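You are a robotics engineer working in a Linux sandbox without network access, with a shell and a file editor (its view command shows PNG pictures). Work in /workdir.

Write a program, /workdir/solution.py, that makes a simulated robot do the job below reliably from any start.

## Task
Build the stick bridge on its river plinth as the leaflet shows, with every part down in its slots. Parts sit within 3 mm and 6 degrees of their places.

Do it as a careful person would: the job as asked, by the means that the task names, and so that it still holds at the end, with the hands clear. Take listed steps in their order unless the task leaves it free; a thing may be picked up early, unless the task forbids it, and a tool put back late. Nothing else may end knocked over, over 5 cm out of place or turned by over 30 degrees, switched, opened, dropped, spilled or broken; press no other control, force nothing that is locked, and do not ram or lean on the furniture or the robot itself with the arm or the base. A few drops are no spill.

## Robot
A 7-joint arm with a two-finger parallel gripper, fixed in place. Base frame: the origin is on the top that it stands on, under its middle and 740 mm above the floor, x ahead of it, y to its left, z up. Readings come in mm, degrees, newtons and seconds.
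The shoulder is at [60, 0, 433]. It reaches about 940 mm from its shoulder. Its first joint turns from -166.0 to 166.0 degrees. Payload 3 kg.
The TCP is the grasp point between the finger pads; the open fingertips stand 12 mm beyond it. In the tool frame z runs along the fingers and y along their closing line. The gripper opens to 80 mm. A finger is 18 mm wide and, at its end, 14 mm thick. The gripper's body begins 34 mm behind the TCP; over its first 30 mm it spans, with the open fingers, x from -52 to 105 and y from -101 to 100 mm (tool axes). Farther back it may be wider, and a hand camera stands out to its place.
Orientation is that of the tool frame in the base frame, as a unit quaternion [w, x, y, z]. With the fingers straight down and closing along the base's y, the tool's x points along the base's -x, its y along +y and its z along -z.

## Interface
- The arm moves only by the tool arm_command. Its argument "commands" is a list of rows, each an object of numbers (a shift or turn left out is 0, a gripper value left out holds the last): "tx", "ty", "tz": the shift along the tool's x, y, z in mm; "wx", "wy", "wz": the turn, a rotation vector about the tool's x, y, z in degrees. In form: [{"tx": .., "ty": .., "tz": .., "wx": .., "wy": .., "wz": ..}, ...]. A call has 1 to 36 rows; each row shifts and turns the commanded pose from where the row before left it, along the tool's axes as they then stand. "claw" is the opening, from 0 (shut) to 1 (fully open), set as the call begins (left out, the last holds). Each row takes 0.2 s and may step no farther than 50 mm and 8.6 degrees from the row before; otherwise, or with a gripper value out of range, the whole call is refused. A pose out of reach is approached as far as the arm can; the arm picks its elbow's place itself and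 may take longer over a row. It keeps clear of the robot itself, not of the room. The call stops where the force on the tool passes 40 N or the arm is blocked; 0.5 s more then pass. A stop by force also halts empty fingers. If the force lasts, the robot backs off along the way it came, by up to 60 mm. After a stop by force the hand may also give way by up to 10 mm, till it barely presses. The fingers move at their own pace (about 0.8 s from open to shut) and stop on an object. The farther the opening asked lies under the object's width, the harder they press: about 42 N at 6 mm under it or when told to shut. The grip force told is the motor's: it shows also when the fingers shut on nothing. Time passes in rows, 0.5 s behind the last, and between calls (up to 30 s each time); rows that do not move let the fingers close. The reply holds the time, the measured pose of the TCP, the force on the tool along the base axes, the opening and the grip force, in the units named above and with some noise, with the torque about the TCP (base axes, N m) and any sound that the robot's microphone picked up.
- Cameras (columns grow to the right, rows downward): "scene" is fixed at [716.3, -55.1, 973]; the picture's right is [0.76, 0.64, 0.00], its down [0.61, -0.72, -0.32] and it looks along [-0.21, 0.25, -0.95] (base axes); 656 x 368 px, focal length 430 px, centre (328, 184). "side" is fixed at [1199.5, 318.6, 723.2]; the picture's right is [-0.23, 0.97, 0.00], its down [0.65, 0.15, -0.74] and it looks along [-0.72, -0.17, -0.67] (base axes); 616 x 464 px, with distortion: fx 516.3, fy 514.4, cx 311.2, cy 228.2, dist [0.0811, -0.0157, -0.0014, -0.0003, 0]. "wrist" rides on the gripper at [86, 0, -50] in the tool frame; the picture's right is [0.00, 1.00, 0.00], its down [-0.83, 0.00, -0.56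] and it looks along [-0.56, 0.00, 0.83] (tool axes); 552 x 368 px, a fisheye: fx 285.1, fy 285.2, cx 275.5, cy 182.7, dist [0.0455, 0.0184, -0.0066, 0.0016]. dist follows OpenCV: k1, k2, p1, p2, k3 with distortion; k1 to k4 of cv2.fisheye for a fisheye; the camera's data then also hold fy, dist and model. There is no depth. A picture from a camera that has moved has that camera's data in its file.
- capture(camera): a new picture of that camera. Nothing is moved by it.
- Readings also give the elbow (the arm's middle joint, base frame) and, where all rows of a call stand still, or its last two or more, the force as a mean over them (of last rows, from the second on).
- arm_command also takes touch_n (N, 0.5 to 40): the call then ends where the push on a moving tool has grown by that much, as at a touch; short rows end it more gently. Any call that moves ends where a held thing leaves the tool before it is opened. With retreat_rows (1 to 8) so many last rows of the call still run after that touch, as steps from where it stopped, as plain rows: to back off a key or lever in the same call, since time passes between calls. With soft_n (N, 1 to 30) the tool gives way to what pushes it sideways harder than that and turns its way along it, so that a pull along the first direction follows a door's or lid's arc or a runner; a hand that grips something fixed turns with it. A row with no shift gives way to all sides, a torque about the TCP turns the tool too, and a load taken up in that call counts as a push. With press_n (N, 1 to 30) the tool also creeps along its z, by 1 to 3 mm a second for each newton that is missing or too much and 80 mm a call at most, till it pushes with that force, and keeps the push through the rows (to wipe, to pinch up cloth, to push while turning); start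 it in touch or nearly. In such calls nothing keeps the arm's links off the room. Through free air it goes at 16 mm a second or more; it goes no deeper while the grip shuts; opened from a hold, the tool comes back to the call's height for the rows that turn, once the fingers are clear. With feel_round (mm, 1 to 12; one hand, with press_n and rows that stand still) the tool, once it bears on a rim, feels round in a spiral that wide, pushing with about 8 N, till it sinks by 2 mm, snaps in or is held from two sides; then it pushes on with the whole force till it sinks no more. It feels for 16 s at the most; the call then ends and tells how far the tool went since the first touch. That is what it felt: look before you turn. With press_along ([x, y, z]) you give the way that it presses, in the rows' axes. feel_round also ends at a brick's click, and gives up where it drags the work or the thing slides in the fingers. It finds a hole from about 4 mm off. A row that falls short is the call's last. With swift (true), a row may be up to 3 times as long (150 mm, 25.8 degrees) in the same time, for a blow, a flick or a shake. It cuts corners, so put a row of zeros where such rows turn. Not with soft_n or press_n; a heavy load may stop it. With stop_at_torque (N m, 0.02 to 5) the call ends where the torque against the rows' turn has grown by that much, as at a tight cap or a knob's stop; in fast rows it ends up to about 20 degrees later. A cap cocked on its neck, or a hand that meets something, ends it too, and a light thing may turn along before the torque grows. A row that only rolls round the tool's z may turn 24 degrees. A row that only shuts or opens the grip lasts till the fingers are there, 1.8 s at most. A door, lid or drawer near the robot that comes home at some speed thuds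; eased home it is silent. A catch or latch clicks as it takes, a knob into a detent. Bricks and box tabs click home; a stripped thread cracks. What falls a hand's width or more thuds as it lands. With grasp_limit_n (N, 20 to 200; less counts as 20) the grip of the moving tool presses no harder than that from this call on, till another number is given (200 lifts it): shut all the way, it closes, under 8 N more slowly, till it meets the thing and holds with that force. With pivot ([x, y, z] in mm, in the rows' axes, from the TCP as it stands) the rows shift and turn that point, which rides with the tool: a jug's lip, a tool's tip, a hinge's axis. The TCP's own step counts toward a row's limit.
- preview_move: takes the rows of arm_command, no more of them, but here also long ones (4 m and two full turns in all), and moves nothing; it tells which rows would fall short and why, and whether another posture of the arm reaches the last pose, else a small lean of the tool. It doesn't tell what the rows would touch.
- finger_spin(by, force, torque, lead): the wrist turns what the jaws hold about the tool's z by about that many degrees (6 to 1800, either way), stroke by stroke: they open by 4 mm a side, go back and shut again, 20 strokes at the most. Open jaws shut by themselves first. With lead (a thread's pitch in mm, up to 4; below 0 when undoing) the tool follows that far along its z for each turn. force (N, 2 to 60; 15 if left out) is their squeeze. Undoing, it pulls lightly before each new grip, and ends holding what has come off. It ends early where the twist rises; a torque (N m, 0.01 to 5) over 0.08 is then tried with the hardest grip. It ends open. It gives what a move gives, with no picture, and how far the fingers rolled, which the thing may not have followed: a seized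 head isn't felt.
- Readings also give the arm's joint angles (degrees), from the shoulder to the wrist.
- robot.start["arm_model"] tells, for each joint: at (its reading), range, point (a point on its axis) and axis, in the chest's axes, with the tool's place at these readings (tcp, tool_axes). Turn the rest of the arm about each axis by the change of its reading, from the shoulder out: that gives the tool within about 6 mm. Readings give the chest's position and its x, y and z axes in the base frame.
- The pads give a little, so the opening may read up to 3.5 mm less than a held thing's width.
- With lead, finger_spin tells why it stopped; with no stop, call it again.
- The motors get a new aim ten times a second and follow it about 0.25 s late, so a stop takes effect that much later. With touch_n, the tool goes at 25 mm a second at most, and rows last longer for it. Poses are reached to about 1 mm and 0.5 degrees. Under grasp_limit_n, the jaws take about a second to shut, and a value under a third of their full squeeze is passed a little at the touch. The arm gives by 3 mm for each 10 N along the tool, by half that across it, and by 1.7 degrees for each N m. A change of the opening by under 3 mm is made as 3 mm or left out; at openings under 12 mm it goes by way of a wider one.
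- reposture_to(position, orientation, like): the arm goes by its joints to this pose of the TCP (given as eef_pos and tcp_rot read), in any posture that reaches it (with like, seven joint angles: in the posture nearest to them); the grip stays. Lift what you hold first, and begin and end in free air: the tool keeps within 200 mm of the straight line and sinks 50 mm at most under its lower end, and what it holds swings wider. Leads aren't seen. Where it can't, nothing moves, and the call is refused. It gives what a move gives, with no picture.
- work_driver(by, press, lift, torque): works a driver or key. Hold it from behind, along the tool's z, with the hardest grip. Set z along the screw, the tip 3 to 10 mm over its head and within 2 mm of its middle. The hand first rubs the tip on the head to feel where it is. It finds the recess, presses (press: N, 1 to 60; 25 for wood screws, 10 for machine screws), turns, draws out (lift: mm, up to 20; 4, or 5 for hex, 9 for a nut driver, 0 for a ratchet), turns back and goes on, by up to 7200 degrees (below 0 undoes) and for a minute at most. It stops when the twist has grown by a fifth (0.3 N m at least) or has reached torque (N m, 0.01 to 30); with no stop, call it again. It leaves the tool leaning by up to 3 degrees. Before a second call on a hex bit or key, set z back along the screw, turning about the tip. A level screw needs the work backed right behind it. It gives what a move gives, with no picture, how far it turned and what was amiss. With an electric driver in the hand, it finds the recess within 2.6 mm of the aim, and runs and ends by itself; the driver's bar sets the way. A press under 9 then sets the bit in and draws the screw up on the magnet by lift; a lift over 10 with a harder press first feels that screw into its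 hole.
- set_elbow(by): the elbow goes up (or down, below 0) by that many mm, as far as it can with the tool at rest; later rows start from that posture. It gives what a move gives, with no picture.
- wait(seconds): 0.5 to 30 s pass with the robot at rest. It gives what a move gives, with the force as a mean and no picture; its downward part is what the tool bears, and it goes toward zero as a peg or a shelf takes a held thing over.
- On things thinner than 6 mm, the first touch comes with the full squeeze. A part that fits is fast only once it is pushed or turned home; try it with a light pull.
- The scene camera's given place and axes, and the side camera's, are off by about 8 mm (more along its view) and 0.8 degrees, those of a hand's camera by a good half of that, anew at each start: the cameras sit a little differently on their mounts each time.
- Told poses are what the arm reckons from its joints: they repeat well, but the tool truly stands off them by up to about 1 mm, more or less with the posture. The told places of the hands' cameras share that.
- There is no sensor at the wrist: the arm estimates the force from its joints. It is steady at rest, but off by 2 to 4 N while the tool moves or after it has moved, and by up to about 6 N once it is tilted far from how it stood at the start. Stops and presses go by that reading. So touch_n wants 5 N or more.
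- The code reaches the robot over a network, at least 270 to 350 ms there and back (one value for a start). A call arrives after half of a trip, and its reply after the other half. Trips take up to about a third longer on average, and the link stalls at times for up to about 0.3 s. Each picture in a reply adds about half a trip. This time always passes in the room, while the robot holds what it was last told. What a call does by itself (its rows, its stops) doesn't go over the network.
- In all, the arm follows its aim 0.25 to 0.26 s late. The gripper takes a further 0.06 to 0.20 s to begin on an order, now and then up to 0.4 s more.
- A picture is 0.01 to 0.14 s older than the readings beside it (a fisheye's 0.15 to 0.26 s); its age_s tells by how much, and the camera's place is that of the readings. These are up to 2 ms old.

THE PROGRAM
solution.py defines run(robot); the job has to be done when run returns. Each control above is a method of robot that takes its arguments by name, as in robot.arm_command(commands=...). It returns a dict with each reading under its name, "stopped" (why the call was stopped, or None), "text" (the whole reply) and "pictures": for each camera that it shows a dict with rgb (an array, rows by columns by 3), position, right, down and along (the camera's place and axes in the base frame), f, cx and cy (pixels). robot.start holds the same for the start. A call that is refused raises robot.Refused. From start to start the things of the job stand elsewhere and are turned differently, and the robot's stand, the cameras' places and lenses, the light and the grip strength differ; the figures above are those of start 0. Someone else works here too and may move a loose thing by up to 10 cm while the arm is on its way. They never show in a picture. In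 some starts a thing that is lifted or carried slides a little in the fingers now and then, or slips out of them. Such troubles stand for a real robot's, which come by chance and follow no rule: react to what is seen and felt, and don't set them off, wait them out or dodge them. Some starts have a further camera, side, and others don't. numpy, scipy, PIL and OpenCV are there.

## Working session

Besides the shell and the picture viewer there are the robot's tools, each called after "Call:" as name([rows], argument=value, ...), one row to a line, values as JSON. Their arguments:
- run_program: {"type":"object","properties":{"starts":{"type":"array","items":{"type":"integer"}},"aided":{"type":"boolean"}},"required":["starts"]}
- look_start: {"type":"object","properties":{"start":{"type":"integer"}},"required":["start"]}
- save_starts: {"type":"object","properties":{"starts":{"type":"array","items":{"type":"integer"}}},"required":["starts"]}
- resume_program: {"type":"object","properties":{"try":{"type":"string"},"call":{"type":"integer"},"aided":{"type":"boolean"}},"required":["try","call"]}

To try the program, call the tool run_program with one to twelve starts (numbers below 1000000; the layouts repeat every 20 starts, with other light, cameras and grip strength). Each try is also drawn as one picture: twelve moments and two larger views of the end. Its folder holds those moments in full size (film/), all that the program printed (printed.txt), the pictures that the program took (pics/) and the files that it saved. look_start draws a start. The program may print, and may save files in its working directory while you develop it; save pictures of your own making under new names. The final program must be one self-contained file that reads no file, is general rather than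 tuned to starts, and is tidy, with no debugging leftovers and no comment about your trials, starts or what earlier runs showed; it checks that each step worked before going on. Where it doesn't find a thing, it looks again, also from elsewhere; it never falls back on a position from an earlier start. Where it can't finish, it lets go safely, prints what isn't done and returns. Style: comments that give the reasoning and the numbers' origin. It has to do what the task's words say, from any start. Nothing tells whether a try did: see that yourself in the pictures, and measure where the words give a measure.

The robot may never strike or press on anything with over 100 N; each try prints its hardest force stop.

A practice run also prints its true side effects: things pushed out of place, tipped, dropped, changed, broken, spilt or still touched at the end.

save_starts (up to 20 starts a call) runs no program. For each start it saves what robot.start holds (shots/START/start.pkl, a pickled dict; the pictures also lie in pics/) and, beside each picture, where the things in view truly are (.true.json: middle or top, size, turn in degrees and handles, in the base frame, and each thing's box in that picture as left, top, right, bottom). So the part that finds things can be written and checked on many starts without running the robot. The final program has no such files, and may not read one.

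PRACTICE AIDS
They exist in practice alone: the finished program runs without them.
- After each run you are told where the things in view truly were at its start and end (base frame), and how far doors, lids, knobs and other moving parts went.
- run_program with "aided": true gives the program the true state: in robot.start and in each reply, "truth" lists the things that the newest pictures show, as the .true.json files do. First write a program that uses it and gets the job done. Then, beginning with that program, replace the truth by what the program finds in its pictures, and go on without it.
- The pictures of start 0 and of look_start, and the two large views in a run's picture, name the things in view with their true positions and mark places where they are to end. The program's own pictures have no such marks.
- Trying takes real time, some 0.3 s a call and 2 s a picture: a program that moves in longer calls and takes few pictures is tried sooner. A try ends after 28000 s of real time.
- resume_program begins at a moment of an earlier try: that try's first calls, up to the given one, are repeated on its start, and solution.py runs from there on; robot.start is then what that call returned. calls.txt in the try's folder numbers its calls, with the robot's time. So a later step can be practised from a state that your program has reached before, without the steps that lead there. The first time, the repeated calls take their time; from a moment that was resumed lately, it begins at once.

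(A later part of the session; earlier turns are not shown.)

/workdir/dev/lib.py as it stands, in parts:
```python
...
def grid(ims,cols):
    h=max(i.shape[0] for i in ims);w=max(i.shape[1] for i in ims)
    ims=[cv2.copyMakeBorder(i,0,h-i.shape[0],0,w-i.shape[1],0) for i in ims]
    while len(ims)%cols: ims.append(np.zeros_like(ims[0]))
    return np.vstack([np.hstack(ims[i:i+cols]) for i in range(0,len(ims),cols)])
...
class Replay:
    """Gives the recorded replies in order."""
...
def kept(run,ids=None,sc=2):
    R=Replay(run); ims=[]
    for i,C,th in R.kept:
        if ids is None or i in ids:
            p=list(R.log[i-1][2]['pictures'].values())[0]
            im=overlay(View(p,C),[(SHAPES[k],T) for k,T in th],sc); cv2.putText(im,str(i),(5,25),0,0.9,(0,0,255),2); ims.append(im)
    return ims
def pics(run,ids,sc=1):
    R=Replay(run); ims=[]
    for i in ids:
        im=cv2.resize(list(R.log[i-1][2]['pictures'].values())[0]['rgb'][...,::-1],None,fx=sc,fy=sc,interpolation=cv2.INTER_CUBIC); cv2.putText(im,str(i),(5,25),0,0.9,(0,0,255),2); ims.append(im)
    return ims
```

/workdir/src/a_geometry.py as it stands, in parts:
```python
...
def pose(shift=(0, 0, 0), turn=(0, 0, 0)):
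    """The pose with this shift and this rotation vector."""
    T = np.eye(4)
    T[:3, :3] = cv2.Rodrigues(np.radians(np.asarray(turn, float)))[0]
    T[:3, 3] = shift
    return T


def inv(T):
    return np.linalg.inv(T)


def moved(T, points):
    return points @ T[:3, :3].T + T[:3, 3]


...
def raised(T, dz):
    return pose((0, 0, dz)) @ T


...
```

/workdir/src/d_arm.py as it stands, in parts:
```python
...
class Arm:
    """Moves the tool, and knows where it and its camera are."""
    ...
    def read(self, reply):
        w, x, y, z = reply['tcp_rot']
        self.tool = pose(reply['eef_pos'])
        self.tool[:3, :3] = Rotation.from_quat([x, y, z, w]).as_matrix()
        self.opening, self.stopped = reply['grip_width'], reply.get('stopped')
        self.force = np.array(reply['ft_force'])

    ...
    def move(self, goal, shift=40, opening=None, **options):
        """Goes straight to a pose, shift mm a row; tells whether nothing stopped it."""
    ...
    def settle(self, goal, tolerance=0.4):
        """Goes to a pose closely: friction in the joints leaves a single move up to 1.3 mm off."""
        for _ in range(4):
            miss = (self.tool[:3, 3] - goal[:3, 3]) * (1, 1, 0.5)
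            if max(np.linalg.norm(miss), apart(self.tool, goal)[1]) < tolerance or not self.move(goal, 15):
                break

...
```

```bash
cd /workdir && sed -n '/^\[5[6-9]\]\|^\[[6-9][0-9]\]/p' runs/014_start29/debug.txt | grep -v "  !" | cut -c1-120 | head -50; cat > solution.py <<'E'
def run(robot):
    def show(tag, r): print(tag, r['eef_pos'], r['ft_force'], r['torque'], (r['stopped'] or '')[:50])
    show('start', robot.start); print(robot.start['tcp_rot'])
    for k in range(9):
        r = robot.arm_command(commands=[{'tz': 0.75}, {'tz': 0.75}, {}, {}])
        show(k, r)
        if r['ft_force'][2] > 16: break
    for d in ({'tx': 0.5}, {'tx': 0.5}, {'tx': -1.5}, {'tx': -0.5}, {'tx': 1, 'ty': 1}, {'ty': -2}):
        show(d, robot.arm_command(commands=[d, {}, {}]))
E
```

```text
[57]   gripped 21.60 [ 0.23 -0.3  -0.44 -0.29 -0.04 -0.24]
[61]   registered [-0.09  0.66  0.16  0.08  0.02 -0.03] 0.77
[61]   in hand pier [-0.18  0.08 -0.17  0.25 -0.3  -0.19] 0.86
[66]   pushed to [-0.16  0.32 -4.46  0.13 -0.14 -0.16] [-0.3 -1.1  1.5]
[67]   registered [-0.23  0.29 -0.17  0.06  0.02 -0.01] 0.77
[67]   in hand pier [ 0.1   0.09  0.09 -0.24  0.18 -0.13] 0.85
[67]   seat [-0.03 -0.19  4.64] [0.13 0.22 4.75]
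[67] AGAIN pier at (261, 420, 28) 4.64 4.75
[69]   registered [-0.02  0.44  0.12  0.05  0.02  0.02] 0.75
[69]   in hand pier [-0.09 -0.08 -0.14  0.11 -0.25  0.13] 0.85
[72]   pushed to [ 0.18 -0.3  -4.85  0.03 -0.32 -0.11] [ 0.2 -0.5  2.5]
[73]   registered [-0.12  0.43 -0.12  0.07  0.02 -0.01] 0.78
[73]   in hand pier [ 0.13  0.08  0.07 -0.22  0.21 -0.12] 0.86
[73]   seat [0.29 0.03 4.91] [0.47 0.52 5.11]
[73] AGAIN pier at (261, 420, 28) 4.91 5.11
[75]   registered [-0.07  0.36 -0.07  0.05  0.02  0.02] 0.77
[75]   in hand pier [-0.1  -0.05 -0.21  0.12 -0.33  0.05] 0.85
[80]   pushed to [-1.64  0.02 -2.28  0.04  0.58 -0.19] [0.7 0.9 3.9]
[81]   registered [ 0.38  0.2  -0.07  0.07  0.02  0.04] 0.78
[81] SLIDE pier [-0.04 -0.05 -0.04 -0.29  3.19  0.08] 0.88
[81]   seat [-2.1   0.05 -0.46] [0.66 0.36 5.04]
[81] AGAIN pier at (262, 420, 25) -0.46 5.04
[83]   registered [0.49 0.13 0.11 0.07 0.03 0.08] 0.77
[83]   in hand pier [-0.11  0.02 -0.18 -0.02 -0.34 -0.03] 0.86
[85]   registered [ 0.64  0.14 -0.17  0.07 -0.    0.06] 0.77
[85]   in hand pier [-0.06 -0.12  0.12  0.12  0.15  0.19] 0.89
[88]   pushed to [-0.3  -0.55 -4.97  0.06 -0.1   0.08] [0.4 0.6 0.9]
[89]   registered [ 0.25  0.28 -0.15  0.08  0.02  0.03] 0.78
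[89]   in hand pier [ 0.11  0.03  0.08 -0.08  0.16 -0.06] 0.87
[89]   seat [-0.81  0.36  4.83] [-0.76  0.44  4.91]
[89] AGAIN pier at (260, 421, 28) 4.83 4.91
[91]   registered [ 0.35  0.39 -0.04  0.08  0.01  0.06] 0.78
[91]   in hand pier [-0.11 -0.07 -0.1   0.1  -0.21  0.12] 0.89
[94]   pushed to [-0.28  0.76  0.15 -0.28 -0.13  0.16] [ 0.5 -2.1  5.6]
[95]   registered [ 0.38  0.56 -0.01  0.08  0.03  0.04] 0.81
[95]   in hand pier [ 0.12  0.15 -0.06 -0.1  -0.06 -0.24] 0.89
[95]   seat [-0.26 -0.04 -0.25] [-0.13  0.3   0.04]
[98]   registered [ 0.24 -0.   -0.25  0.07 -0.01 -0.14] 0.74
[98]   placed pier at (0, 0, 4) of the plinth [-0.19  0.44 -0.26  0.25  0.37  0.26] 0.81
[99] TAKE pier at (392, 540, 19) for pier at (114, 0, 4) of the plinth 0 0 0 0
```

Call:
resume_program(try="014_start29", call=65)

```text
start 29: the program ran to its end; ended at 141 s after 15 calls; force stops 0; side effects: tb pier1 is still touched; picture: runs/015_start29/film.png
truly, at the start (base frame, mm): bridge pier middle [391.0, 300.0, 39.0], turned 180.0 degrees; bridge pier middle [391.0, 420.0, 39.0], turned 180.0 degrees; bridge pier middle [391.0, 540.0, 39.0], turned 180.0 degrees; road deck middle [378.0, 638.0, 31.0], turned 180.0 degrees; road deck middle [234.0, 638.0, 31.0], turned 180.0 degrees; side truss middle [301.0, 205.0, 57.0], turned 180.0 degrees; side truss middle [301.0, 140.0, 57.0], turned 180.0 degrees; cross tie middle [371.0, 712.0, 26.0], turned 90.0 degrees; cross tie middle [241.0, 712.0, 26.0], turned 90.0 degrees; cross tie middle [306.0, 762.0, 26.0], turned 90.0 degrees; stick bridge leaflet middle [-5.0, 470.0, 133.0], turned 83.0 degrees; river plinth middle [261.0, 420.0, 25.0], turned 90.0 degrees; red craft board middle [306.0,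 420.0, 18.0], turned 90.0 degrees
truly, at the end (base frame, mm): bridge pier middle [261.0, 307.0, 43.0], turned -90.0 degrees; bridge pier middle [262.0, 421.0, 43.0], turned -90.0 degrees; bridge pier middle [391.0, 540.0, 39.0], turned 180.0 degrees; road deck middle [378.0, 638.0, 31.0], turned 180.0 degrees; road deck middle [234.0, 638.0, 31.0], turned 180.0 degrees; side truss middle [301.0, 205.0, 57.0], turned 180.0 degrees; side truss middle [301.0, 140.0, 57.0], turned 180.0 degrees; cross tie middle [371.0, 712.0, 26.0], turned 90.0 degrees; cross tie middle [241.0, 712.0, 26.0], turned 90.0 degrees; cross tie middle [306.0, 762.0, 26.0], turned 90.0 degrees; river plinth middle [261.0, 421.0, 25.0], turned 90.0 degrees; red craft board middle [306.0, 420.0, 18.0], turned 90.0 degrees; stick bridge leaflet middle [-5.0, 470.0, 133.0], turned 83.0 degrees
start [261.6, 421.6, 56.3] [0.7, -0.7, 1.1] [0.19, 0.04, -0.09] 
[0.003, 1.0, 0.001, 0.001]
0 [261.5, 421.0, 54.8] [0.6, -0.6, 1.1] [0.21, 0.05, 0.03] 
1 [261.3, 421.3, 53.3] [0.3, -0.5, 0.8] [0.17, 0.02, 0.06] 
2 [261.3, 421.2, 51.8] [0.7, -0.9, 1.7] [0.08, 0.17, 0.13] 
3 [261.4, 421.0, 51.5] [0.4, -1.9, 4.3] [0.08, 0.15, 0.13] 
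4 [261.3, 421.1, 47.9] [-1.1, -2.5, 2.2] [0.14, -0.12, 0.1] 
5 [261.3, 420.9, 47.0] [0.0, -1.1, 1.0] [0.31, -0.12, 0.02] 
6 [261.4, 420.9, 46.5] [0.0, -1.3, 4.0] [0.18, 0.03, 0.0] 
7 [261.4, 421.0, 46.4] [-1.1, -3.2, 9.5] [0.14, 0.03, 0.0] 
8 [261.4, 421.0, 46.4] [-1.6, -4.1, 12.2] [0.14, 0.04, 0.01] 
{'tx': 0.5} [261.5, 421.1, 46.4] [-1.5, -4.1, 12.1] [0.15, 0.03, 0.0] 
{'tx': 0.5} [261.6, 421.1, 46.4] [-4.8, -5.1, 13.1] [0.16, 0.0, -0.01] 
{'tx': -1.5} [261.6, 421.1, 46.4] [-1.8, -4.3, 12.3] [0.17, 0.03, 0.02] 
{'tx': -0.5} [261.6, 421.1, 46.3] [0.0, -5.5, 12.5] [0.15, 0.03, 0.04] 
{'tx': 1, 'ty': 1} [261.6, 421.1, 46.4] [-0.2, -2.3, 11.4] [0.19, 0.06, 0.02] 
{'ty': -2} [261.6, 421.2, 46.3] [-1.4, -7.5, 13.4] [0.14, 0.01, 0.03]
```

```bash
cd /workdir && cat > solution.py <<'E'
import numpy as np
def run(robot):
    for dx, dy in ((0,0),(1,0),(1.7,0),(2.4,0),(-1,0),(-1.7,0),(0,1),(0,1.7),(0,2.4),(0,-1),(0,-1.7)):
        r = robot.arm_command(commands=[{'tx': dx, 'ty': dy}, {}]); p0 = np.array(r['eef_pos']); out = []; down = 0
        for k in range(10):
            r = robot.arm_command(commands=[{'tz': 0.6}, {'tz': 0.6}]); down += 1.2
            out.append(f"{r['eef_pos'][2]-46.5:.1f}/{r['ft_force'][2]:.0f}")
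            if r['ft_force'][2] > 12 or r['eef_pos'][2] < 48: break
        print(dx, dy, p0[:2], r['eef_pos'][:2], r['ft_force'][:2], *out[1:])
        robot.arm_command(commands=[{'tz': -down/2}, {'tz': -down/2}, {'tx': -dx, 'ty': -dy}])
E
```

```text
(no output)
```

Call:
resume_program(try="014_start29", call=65)

```text
start 29: the program ran to its end; ended at 252 s after 103 calls; force stops 0; side effects: tb pier1 is still touched; picture: runs/016_start29/film.png
truly, at the start (base frame, mm): bridge pier middle [391.0, 300.0, 39.0], turned 180.0 degrees; bridge pier middle [391.0, 420.0, 39.0], turned 180.0 degrees; bridge pier middle [391.0, 540.0, 39.0], turned 180.0 degrees; road deck middle [378.0, 638.0, 31.0], turned 180.0 degrees; road deck middle [234.0, 638.0, 31.0], turned 180.0 degrees; side truss middle [301.0, 205.0, 57.0], turned 180.0 degrees; side truss middle [301.0, 140.0, 57.0], turned 180.0 degrees; cross tie middle [371.0, 712.0, 26.0], turned 90.0 degrees; cross tie middle [241.0, 712.0, 26.0], turned 90.0 degrees; cross tie middle [306.0, 762.0, 26.0], turned 90.0 degrees; stick bridge leaflet middle [-5.0, 470.0, 133.0], turned 83.0 degrees; river plinth middle [261.0, 420.0, 25.0], turned 90.0 degrees; red craft board middle [306.0, 420.0, 18.0], turned 90.0 degrees
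truly, at the end (base frame, mm): bridge pier middle [261.0, 306.0, 43.0], turned -90.0 degrees; bridge pier middle [262.0, 422.0, 53.0], turned -90.0 degrees; bridge pier middle [391.0, 540.0, 39.0], turned 180.0 degrees; road deck middle [378.0, 638.0, 31.0], turned 180.0 degrees; road deck middle [234.0, 638.0, 31.0], turned 180.0 degrees; side truss middle [301.0, 205.0, 57.0], turned 180.0 degrees; side truss middle [301.0, 140.0, 57.0], turned 180.0 degrees; cross tie middle [371.0, 712.0, 26.0], turned 90.0 degrees; cross tie middle [241.0, 712.0, 26.0], turned 90.0 degrees; cross tie middle [306.0, 762.0, 26.0], turned 90.0 degrees; river plinth middle [261.0, 420.0, 25.0], turned 90.0 degrees; red craft board middle [306.0, 420.0, 18.0], turned 90.0 degrees; stick bridge leaflet middle [-5.0, 470.0, 133.0], turned 83.0 degrees
0 0 [261.6 421.5] [261.5, 421.1] [-1.4, -4.4] 7.4/2 6.3/2 5.3/2 5.2/5 5.1/7 5.0/13
1 0 [261.9 421.6] [261.8, 421.5] [-3.7, -2.1] 7.2/1 6.4/1 5.9/4 5.5/7 5.4/10 5.2/12
1.7 0 [262.9 421.5] [262.6, 421.6] [-5.4, -2.5] 7.2/1 6.3/1 6.0/3 5.8/6 5.6/9 5.4/12 5.2/14
2.4 0 [263.6 421.1] [263.0, 421.5] [-5.1, -1.9] 7.6/1 6.9/2 6.2/4 5.8/6 5.8/10 5.7/12
-1 0 [260.5 421.9] [261.1, 421.4] [-1.2, -3.1] 7.2/1 6.1/1 5.8/4 5.7/7 5.6/10 5.4/12
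-1.7 0 [259.4 421.3] [260.0, 421.0] [-1.3, -0.2] 7.2/1 6.3/2 5.8/3 5.5/6 5.2/9 5.1/10 0.4/0
0 1 [261.  420.5] [261.5, 420.2] [-0.6, 0.4] 7.6/-0 6.6/-0 5.4/-0 3.7/0 2.1/-0 1.2/0
0 1.7 [261.3 420.1] [261.1, 420.0] [-0.5, -0.2] 7.1/0 6.0/0 5.0/0 3.9/-0 2.7/0 1.5/0 0.5/1
0 2.4 [261.1 418.8] [261.6, 419.1] [-0.4, 0.8] 7.2/-0 6.1/-0 5.5/1 4.6/1 3.2/-0 1.9/-0 0.6/-0
0 -1 [261. 422.] [261.3, 423.3] [-0.8, -1.5] 7.2/-0 7.1/2 7.0/6 7.0/9 6.9/10 6.7/13
0 -1.7 [261.7 423. ] [261.8, 423.8] [-0.5, -2.2] 7.3/-0 7.0/2 7.0/6 7.0/8 6.9/11 7.0/13
```

```bash
cd /workdir && cat src/a_geometry.py src/b_vision.py src/d_arm.py > /tmp/base.py && cat /tmp/base.py - > solution.py <<'E'
def run(robot):
    np.set_printoptions(precision=1, suppress=True)
    arm = Arm.__new__(Arm); arm.robot = robot; arm.read(robot.start); T0 = arm.tool.copy()
    for dx, dy in ((0,0),(1.7,0),(2.8,0),(-1.5,0),(-2.8,0),(0,-1),(0,-2),(0,3),(1.5,-1.5)):
        arm.settle(T0 @ pose((dx, dy, 0))); p0 = arm.tool[:3, 3]
        r0 = robot.arm_command(commands=[{'tz': 1}] * 5, touch_n=6); 
        r = robot.arm_command(commands=[{}], press_n=8, feel_round=3); arm.read(r)
        print(dx, dy, p0, r0['eef_pos'], r['eef_pos'], r['ft_force'], round(r['t'] - r0['t'], 1), (r['stopped'] or '')[:150])
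        arm.move(raised(arm.tool, T0[2, 3] - arm.tool[2, 3]), 5)
    print(r['text'][-300:])
E
```

```text
(no output)
```

Call:
resume_program(try="014_start29", call=65)

```text
start 29: the program ran to its end; ended at 231 s after 52 calls; force stops 0; side effects: tb pier1 is still touched; picture: runs/017_start29/film.png
truly, at the start (base frame, mm): bridge pier middle [391.0, 300.0, 39.0], turned 180.0 degrees; bridge pier middle [391.0, 420.0, 39.0], turned 180.0 degrees; bridge pier middle [391.0, 540.0, 39.0], turned 180.0 degrees; road deck middle [378.0, 638.0, 31.0], turned 180.0 degrees; road deck middle [234.0, 638.0, 31.0], turned 180.0 degrees; side truss middle [301.0, 205.0, 57.0], turned 180.0 degrees; side truss middle [301.0, 140.0, 57.0], turned 180.0 degrees; cross tie middle [371.0, 712.0, 26.0], turned 90.0 degrees; cross tie middle [241.0, 712.0, 26.0], turned 90.0 degrees; cross tie middle [306.0, 762.0, 26.0], turned 90.0 degrees; stick bridge leaflet middle [-5.0, 470.0, 133.0], turned 83.0 degrees; river plinth middle [261.0, 420.0, 25.0], turned 90.0 degrees; red craft board middle [306.0, 420.0, 18.0], turned 90.0 degrees
truly, at the end (base frame, mm): bridge pier middle [262.0, 306.0, 43.0], turned -90.0 degrees; bridge pier middle [262.0, 420.0, 54.0], turned -90.0 degrees; bridge pier middle [391.0, 540.0, 39.0], turned 180.0 degrees; road deck middle [378.0, 638.0, 31.0], turned 180.0 degrees; road deck middle [234.0, 638.0, 31.0], turned 180.0 degrees; side truss middle [301.0, 205.0, 57.0], turned 180.0 degrees; side truss middle [301.0, 140.0, 57.0], turned 180.0 degrees; cross tie middle [371.0, 712.0, 26.0], turned 90.0 degrees; cross tie middle [241.0, 712.0, 26.0], turned 90.0 degrees; cross tie middle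 [306.0, 762.0, 26.0], turned 90.0 degrees; river plinth middle [262.0, 419.0, 25.0], turned 90.0 degrees; red craft board middle [306.0, 420.0, 18.0], turned 90.0 degrees; stick bridge leaflet middle [-5.0, 470.0, 133.0], turned 83.0 degrees
0 0 [261.6 421.6  56.3] [261.3, 421.0, 51.8] [261.4, 421.0, 46.6] [-0.6, -1.2, 3.0] 2.6 stopped in row 1: it sank and bears again, or is held from two sides; the commanded pose is now the measured one
1.7 0 [263.6 421.6  56.3] [263.5, 422.1, 53.6] [261.4, 421.0, 46.3] [-0.5, -0.3, 2.3] 5.6 stopped in row 1: it sank and bears again, or is held from two sides; the commanded pose is now the measured one
2.8 0 [264.4 421.9  56.8] [264.3, 422.1, 53.0] [261.0, 418.8, 48.6] [0.9, 1.3, 2.1] 13.3 stopped in row 1: it sank and bears again, or is held from two sides; the commanded pose is now the measured one
-1.5 0 [259.4 421.5  56.1] [259.5, 421.3, 54.0] [260.3, 419.0, 45.8] [1.8, 1.0, 3.1] 4.1 stopped in row 1: it sank and bears again, or is held from two sides; the commanded pose is now the measured one
-2.8 0 [258.6 421.9  56.3] [258.7, 421.6, 52.9] [260.3, 420.1, 45.7] [0.6, 0.0, 4.2] 3.9 stopped in row 1: it sank and bears again, or is held from two sides; the commanded pose is now the measured one
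0 -1 [261.8 422.7  56.9] [262.0, 422.4, 52.6] [260.8, 420.9, 45.8] [-0.2, -1.2, 2.6] 3.5 stopped in row 1: it sank and bears again, or is held from two sides; the commanded pose is now the measured one
0 -2 [261.2 423.4  57.1] [261.9, 423.8, 52.8] [261.0, 419.8, 46.6] [-0.1, -0.6, 0.4] 10.3 stopped in row 1: it sank and bears again, or is held from two sides; the commanded pose is now the measured one
0 3 [262.2 417.8  56.9] [262.2, 418.4, 51.8] [261.9, 418.7, 45.1] [-0.6, 1.4, 3.4] 6.0 stopped in row 1: it sank and bears again, or is held from two sides; the commanded pose is now the measured one
1.5 -1.5 [263.3 423.5  56.8] [263.2, 423.1, 52.5] [262.2, 419.6, 45.1] [-0.2, -0.9, 2.0] 5.8 stopped in row 1: it sank and bears again, or is held from two sides; the commanded pose is now the measured one
he tool's z of: [280.0, -140.0]
the tool went since the first touch: [-1.2, -3.7, -7.2]
chest position: [-0.1, -0.0, 433.1]
chest axes: [[1.0, 0.0, 0.0], [0.0, 1.0, 0.0], [0.0, 0.0, 1.0]]
stopped in row 1: it sank and bears again, or is held from two sides; the commanded pose is now the measured one
```

```bash
cd /workdir && grep -v "  !" runs/014_start23/debug.txt | sed -n '/TAKE truss/,$p' | cut -c1-110 | head -32;  grep placed runs/014_start23/debug.txt | cut -c1-120 | head -5; cat > /tmp/v.py <<'E'
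exec(open('/workdir/dev/lib.py').read())
R=Replay('014_start23'); ids=[i for i,_,_ in R.kept]; print(ids[-16:])
a=[i[0:1104,450:1150] for i in kept('014_start23',[ids[-14],169],3)]
a+=[i[0:1104,450:1150] for i in kept('014_start35',[157],3)]
cv2.imwrite('/tmp/v.png',cv2.resize(grid(a,3),None,fx=0.8,fy=0.8,interpolation=cv2.INTER_AREA))
E
python3 /tmp/v.py
```

```text
[136] TAKE truss at (598, 458, 27) for truss at (0, 33, 34) of the plinth 180 -28.50 0 0
[139]   close look [-0.58  0.15  0.36 -0.08  0.15 -0.21] 0.58
[142]   gripped 5.20 [ 0.31 -0.04 -0.11 -0.11 -0.12 -0.03]
[146]   registered [ 0.45  0.26 -0.04 -0.05  0.03 -0.36] 0.74
[146]   in hand truss [-0.49 -0.1   0.39 -0.58 -0.93 -0.22] 0.56
[151]   pushed to [-0.17 -0.42  0.29 -0.13 -0.3   0.07] [-1.8 -0.3 10.3]
[152]   registered [ 0.32  0.12 -0.33 -0.03  0.02 -0.31] 0.70
[152]   in hand truss [ 1.31 -0.05 -0.65  0.07 -0.12  0.08] 0.59
[152]   seat [-0.52 -1.33 -0.01] [ 0.41 -0.54  1.73]
[155]   registered [ 0.13 -0.26 -0.4   0.   -0.   -0.4 ] 0.75
[155]   placed truss at (0, 33, 34) of the plinth [ 1.15  0.4   0.87  0.01 -0.12 -0.11] 0.58
[156] TAKE truss at (644, 503, 27) for truss at (0, -33, 34) of the plinth 180 -28.50 0 0
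[159]   close look [-0.4  -0.02  0.23 -0.14  0.02 -0.14] 0.56
[162]   gripped 5.20 [ 0.61  0.21  0.44 -0.26 -0.12  0.07]
[166]   registered [ 1.14  0.75 -1.14  0.02 -0.06 -0.27] 0.59
[166]   in hand truss [ 0.66  0.13 -0.66 -0.68 -0.16 -0.11] 0.63
[168]   pushed to [-0.82  0.21 -5.76 -0.07  0.22 -0.08] [-1.2 -0.3  5.1]
[169]   registered [ 0.92  0.95 -0.8   0.03 -0.06 -0.1 ] 0.59
[169]   in hand truss [-0.07  0.05 -0.04  0.14 -0.21  0.05] 0.63
[169]   seat [0.54 0.27 5.4 ] [1.08 0.77 5.56]
[169] AGAIN truss at (451, 300, 58) 5.40 5.56
[171]   registered [ 0.83  1.15 -1.2  -0.02 -0.05 -0.18] 0.60
[171]   in hand truss [-0.12 -0.09  0.13  0.1  -0.15  0.12] 0.62
[176]   pushed to [-0.99 -0.52 -5.23  0.22  0.24  0.02] [0.  0.9 5.5]
[177]   registered [ 1.    0.65 -1.09 -0.02 -0.06  0.03] 0.59
[177]   in hand truss [ 0.31  0.07 -0.17  0.03  0.55 -0.06] 0.69
[177]   seat [ 0.09 -0.51  3.29] [0.97 0.93 6.58]
[177] AGAIN truss at (451, 299, 58) 3.29 6.58
[179]   registered [ 0.89  0.94 -0.98 -0.03 -0.08 -0.  ] 0.60
[179]   in hand truss [-0.07  0.01  0.04 -0.02 -0.12 -0.01] 0.68
[182]   pushed to [-1.   -0.14 -1.94 -0.2  -0.11 -0.12] [1.1 0.9 4.2]
[183]   registered [ 0.31  0.22 -1.09  0.08 -0.06 -0.05] 0.63
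[49]   placed pier at (-114, 0, 4) of the plinth [-0.06 -0.38 -0.4   0.03  0.22 -0.24] 0.81
[74]   placed pier at (0, 0, 4) of the plinth [ 0.04  0.47 -0.3   0.39  0.08 -0.19] 0.88
[96]   placed pier at (114, 0, 4) of the plinth [ 0.2  -0.11 -0.09  0.17 -0.2  -0.29] 0.90
[116]   placed deck at (-57, 0, 34) of the plinth [ 0.02 -0.28  0.38  0.06 -0.43  0.09] 0.82
[135]   placed deck at (57, 0, 34) of the plinth [-0.18 -0.45  0.81  0.05  0.87  0.03] 0.68
[146, 152, 155, 166, 169, 171, 177, 179, 183, 185, 187, 190, 192, 195, 197, 200]
```

View /tmp/v.png

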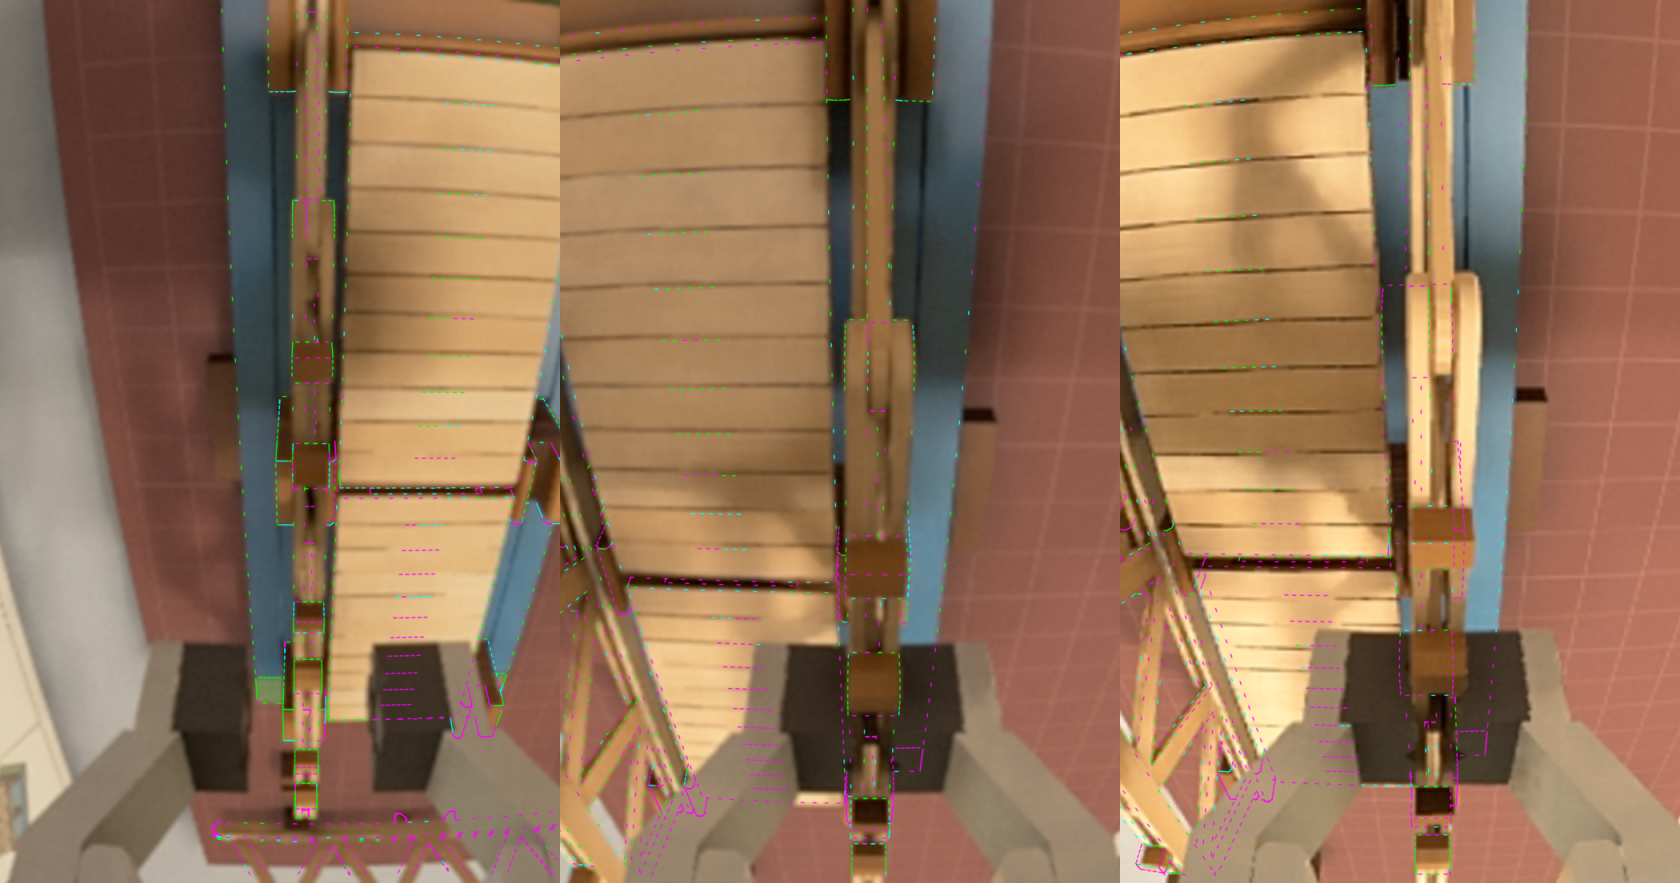

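```bash
cd /workdir && cat /tmp/base.py - > solution.py <<'E'
def run(robot):
    np.set_printoptions(precision=1, suppress=True)
    arm = Arm.__new__(Arm); arm.robot = robot; arm.read(robot.start); T0 = arm.tool.copy()
    for dx, dy, w in ((0,0,0),(2,0,0),(-2,0,0),(0,1.3,0),(0,-1.3,0),(0,0,0.6),(0,0,-0.6),(3.5,0,0),(0,0,0)):
        arm.settle(T0 @ pose((dx, dy, 0), (0, 0, w))); p0 = moved(inv(T0), arm.tool[:3, 3])
        r0 = robot.arm_command(commands=[{'tz': 1.25}] * 12, touch_n=7); arm.read(r0); p1 = moved(inv(T0), arm.tool[:3, 3])
        r = r0
        if p1[2] < 10.5:
            r = robot.arm_command(commands=[{}], press_n=6, feel_round=3); arm.read(r)
        print(dx, dy, w, p0, p1, moved(inv(T0), arm.tool[:3, 3]), r['ft_force'], round(r['t'] - r0['t'], 1), (r['stopped'] or '')[17:80])
        robot.capture(camera='wrist')
        arm.move(raised(arm.tool, T0[2, 3] - arm.tool[2, 3]), 3)
E
```

```text
(no output)
```

Call:
resume_program(try="014_start23", call=167)

```text
start 23: the program ran to its end; ended at 452 s after 55 calls; force stops 0; side effects: tb truss1 is still touched; picture: runs/018_start23/film.png
truly, at the start (base frame, mm): bridge pier middle [466.0, 453.0, 39.0], turned -45.0 degrees; bridge pier middle [381.0, 368.0, 39.0], turned -45.0 degrees; bridge pier middle [296.0, 283.0, 39.0], turned -45.0 degrees; road deck middle [236.0, 205.0, 31.0], turned -45.0 degrees; road deck middle [338.0, 103.0, 31.0], turned -45.0 degrees; side truss middle [597.0, 457.0, 57.0], turned -45.0 degrees; side truss middle [643.0, 503.0, 57.0], turned -45.0 degrees; cross tie middle [189.0, 148.0, 26.0], turned -135.0 degrees; cross tie middle [281.0, 56.0, 26.0], turned -135.0 degrees; cross tie middle [199.0, 66.0, 26.0], turned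 -135.0 degrees; red craft board middle [441.0, 308.0, 18.0], turned -135.0 degrees; river plinth middle [473.0, 276.0, 25.0], turned -135.0 degrees
truly, at the end (base frame, mm): bridge pier middle [554.0, 357.0, 43.0], turned 45.0 degrees; bridge pier middle [473.0, 276.0, 43.0], turned 45.0 degrees; bridge pier middle [392.0, 196.0, 43.0], turned 45.0 degrees; road deck middle [432.0, 236.0, 57.0], turned -135.0 degrees; road deck middle [513.0, 316.0, 57.0], turned -135.0 degrees; side truss middle [496.0, 253.0, 83.0], turned -135.0 degrees; side truss middle [449.0, 300.0, 95.0], turned -135.0 degrees; cross tie middle [189.0, 148.0, 26.0], turned -135.0 degrees; cross tie middle [281.0, 56.0, 26.0], turned -135.0 degrees; cross tie middle [199.0, 66.0, 26.0], turned -135.0 degrees; river plinth middle [473.0, 276.0, 25.0], turned -135.0 degrees; red craft board middle [441.0, 308.0, 18.0], turned -135.0 degrees; stick bridge leaflet middle [727.0, 155.0, 133.0], turned -140.0 degrees
0 0 0 [ 0. -0.  0.] [-0.8 -0.2  6.1] [ 0.8  1.6 10.4] [-1.6, -4.2, 9.5] 17.4 
2 0 0 [ 2.  -0.  -0.6] [ 2.   0.5 10.3] [-0.4  0.7 11.6] [-3.7, -1.4, 7.4] 17.4 
-2 0 0 [-1.5 -0.8  0.1] [-1.3  0.3  6.7] [ 5.2 -0.9 10.5] [-0.7, 2.7, 2.3] 9.9  it sank and bears again, or is held from two sides; the comman
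0 1.3 0 [0.4 1.5 0.7] [0.1 1.6 8. ] [ 2.8  1.7 12.9] [2.5, 1.2, 6.7] 17.5 
0 -1.3 0 [ 0.1 -1.4  0.1] [ 0.5 -1.   2.6] [ 1.1  0.6 13. ] [-1.1, 0.1, 3.1] 6.3  it sank and bears again, or is held from two sides; the comman
0 0 0.6 [-0.1  0.4 -0. ] [-0.3 -0.2  3.5] [1.1 1.5 8.1] [1.0, -2.8, 8.4] 17.4 
0 0 -0.6 [0.2 0.2 0.2] [0.1 0.2 7.9] [ 2.7 -0.2 13. ] [-0.3, 2.5, 6.5] 17.5 
3.5 0 0 [ 3.  -0.3 -0.6] [ 3.5 -0.3  5. ] [ 1.1 -1.7 13.1] [-1.6, 2.8, 6.6] 18.3 
0 0 0 [-0.2 -0.2 -0.5] [0.  0.2 7.9] [ 1.5  0.5 13.2] [-3.4, -2.6, 8.3] 17.5
```

```bash
cd /workdir && grep -v "  !\|registered" runs/014_start22/debug.txt | sed -n '/^\[4[0-9]\]/,/^\[9[0-9]\] RETRY/p' | cut -c1-130 | grep -v "in hand\|seat\|pushed\|parts" | head -24; cat > /tmp/v.py <<'E'
exec(open('/workdir/dev/lib.py').read())
R=Replay('014_start22'); ids=[i+1 for i,l in enumerate(R.log) if l[0]=='capture' and 38<i<98]; print(ids)
for i in range(43,49):
    n,k,r=R.log[i-1]; print(i,n,len(k.get('commands',[])),r.get('eef_pos'),r.get('grip_width'),r.get('t'),r.get('stopped'))
print(R.log[47][2]['text'][-200:])
cv2.imwrite('/tmp/v.png',grid(pics('014_start22',[ids[0],ids[1],ids[2],86,ids[-2],97],1),3))
E
python3 /tmp/v.py
```

```text
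[40] TAKE pier at (574, 162, 18) for pier at (0, 0, 4) of the plinth 0 0 0 0
[43]   close look [ 0.79  0.51  0.32  0.09  0.07 -0.17] 0.84
[46]   gripped 21.60 [-0.01 -0.16  0.67  0.18  0.09  0.35]
[48] RETRY the pier at (511, 225, 66) slipped out of the fingers
[55]   candidate pier 0.95 [  2.23 -74.96  -0.01   0.02  -0.01  47.89] 0.47 1.00
[56] TAKE pier at (658, 247, 18) for pier at (0, 0, 4) of the plinth 0 0 0 0
[59]   close look [ 1.3   0.18  0.66 -0.02  0.24 -0.23] 0.80
[62]   gripped 21.60 [-0.23  0.3   0.11 -0.32  0.12 -0.03]
[72] AGAIN pier at (481, 255, 28) 4.75 5.28
[83]   placed pier at (0, 0, 4) of the plinth [ 0.3  -0.52 -0.31 -0.17 -0.21  0.01] 0.83
[84] TAKE pier at (536, 203, 19) for pier at (114, 0, 4) of the plinth 0 -15 10 0
[86]   close look [ 3.1   3.63 -0.02  0.    0.    2.51] 0.12
[86] RETRY moved: pier at (536, 203, 19)
[93]   candidate pier 0.89 [-20.27 -74.4    0.04   0.01  -0.07  99.81] 0.44 0.97
[93]   candidate pier 0.60 [-418.99 -239.58    0.21   -0.01    0.01   -0.18] 0.21 1.00
[93]   candidate pier 0.48 [-17.54 -86.55   0.15   0.04  -0.02  98.59] 0.32 0.90
[94] TAKE pier at (530, 181, 19) for pier at (114, 0, 4) of the plinth 0 0 0 0
[97]   close look [ 2.18 -0.15  0.14 -0.01 -0.04  0.16] 0.36
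[97] RETRY moved: pier at (530, 181, 19)
[43, 52, 55, 59, 66, 72, 74, 80, 83, 86, 90, 93, 97]
43 capture 0 None None None None
44 arm_command 2 [574.1, 163.1, 58.5] 37.6 83.4 None
45 arm_command 1 [574.0, 163.2, 41.3] 37.6 84.9 None
46 arm_command 1 [573.8, 163.1, 41.0] 21.6 86.5 None
47 arm_command 2 [573.7, 162.5, 89.0] 21.6 87.7 None
48 arm_command 11 [511.1, 224.7, 88.6] 0.0 89.9 stopped in row 8: the held thing left the tool; the commanded pose is now the measured one
.0]
chest position: [0.0, -0.0, 433.0]
chest axes: [[1.0, -0.0001, 0.0], [0.0001, 1.0, 0.0], [0.0, 0.0, 1.0]]
stopped in row 8: the held thing left the tool; the commanded pose is now the measured one
```

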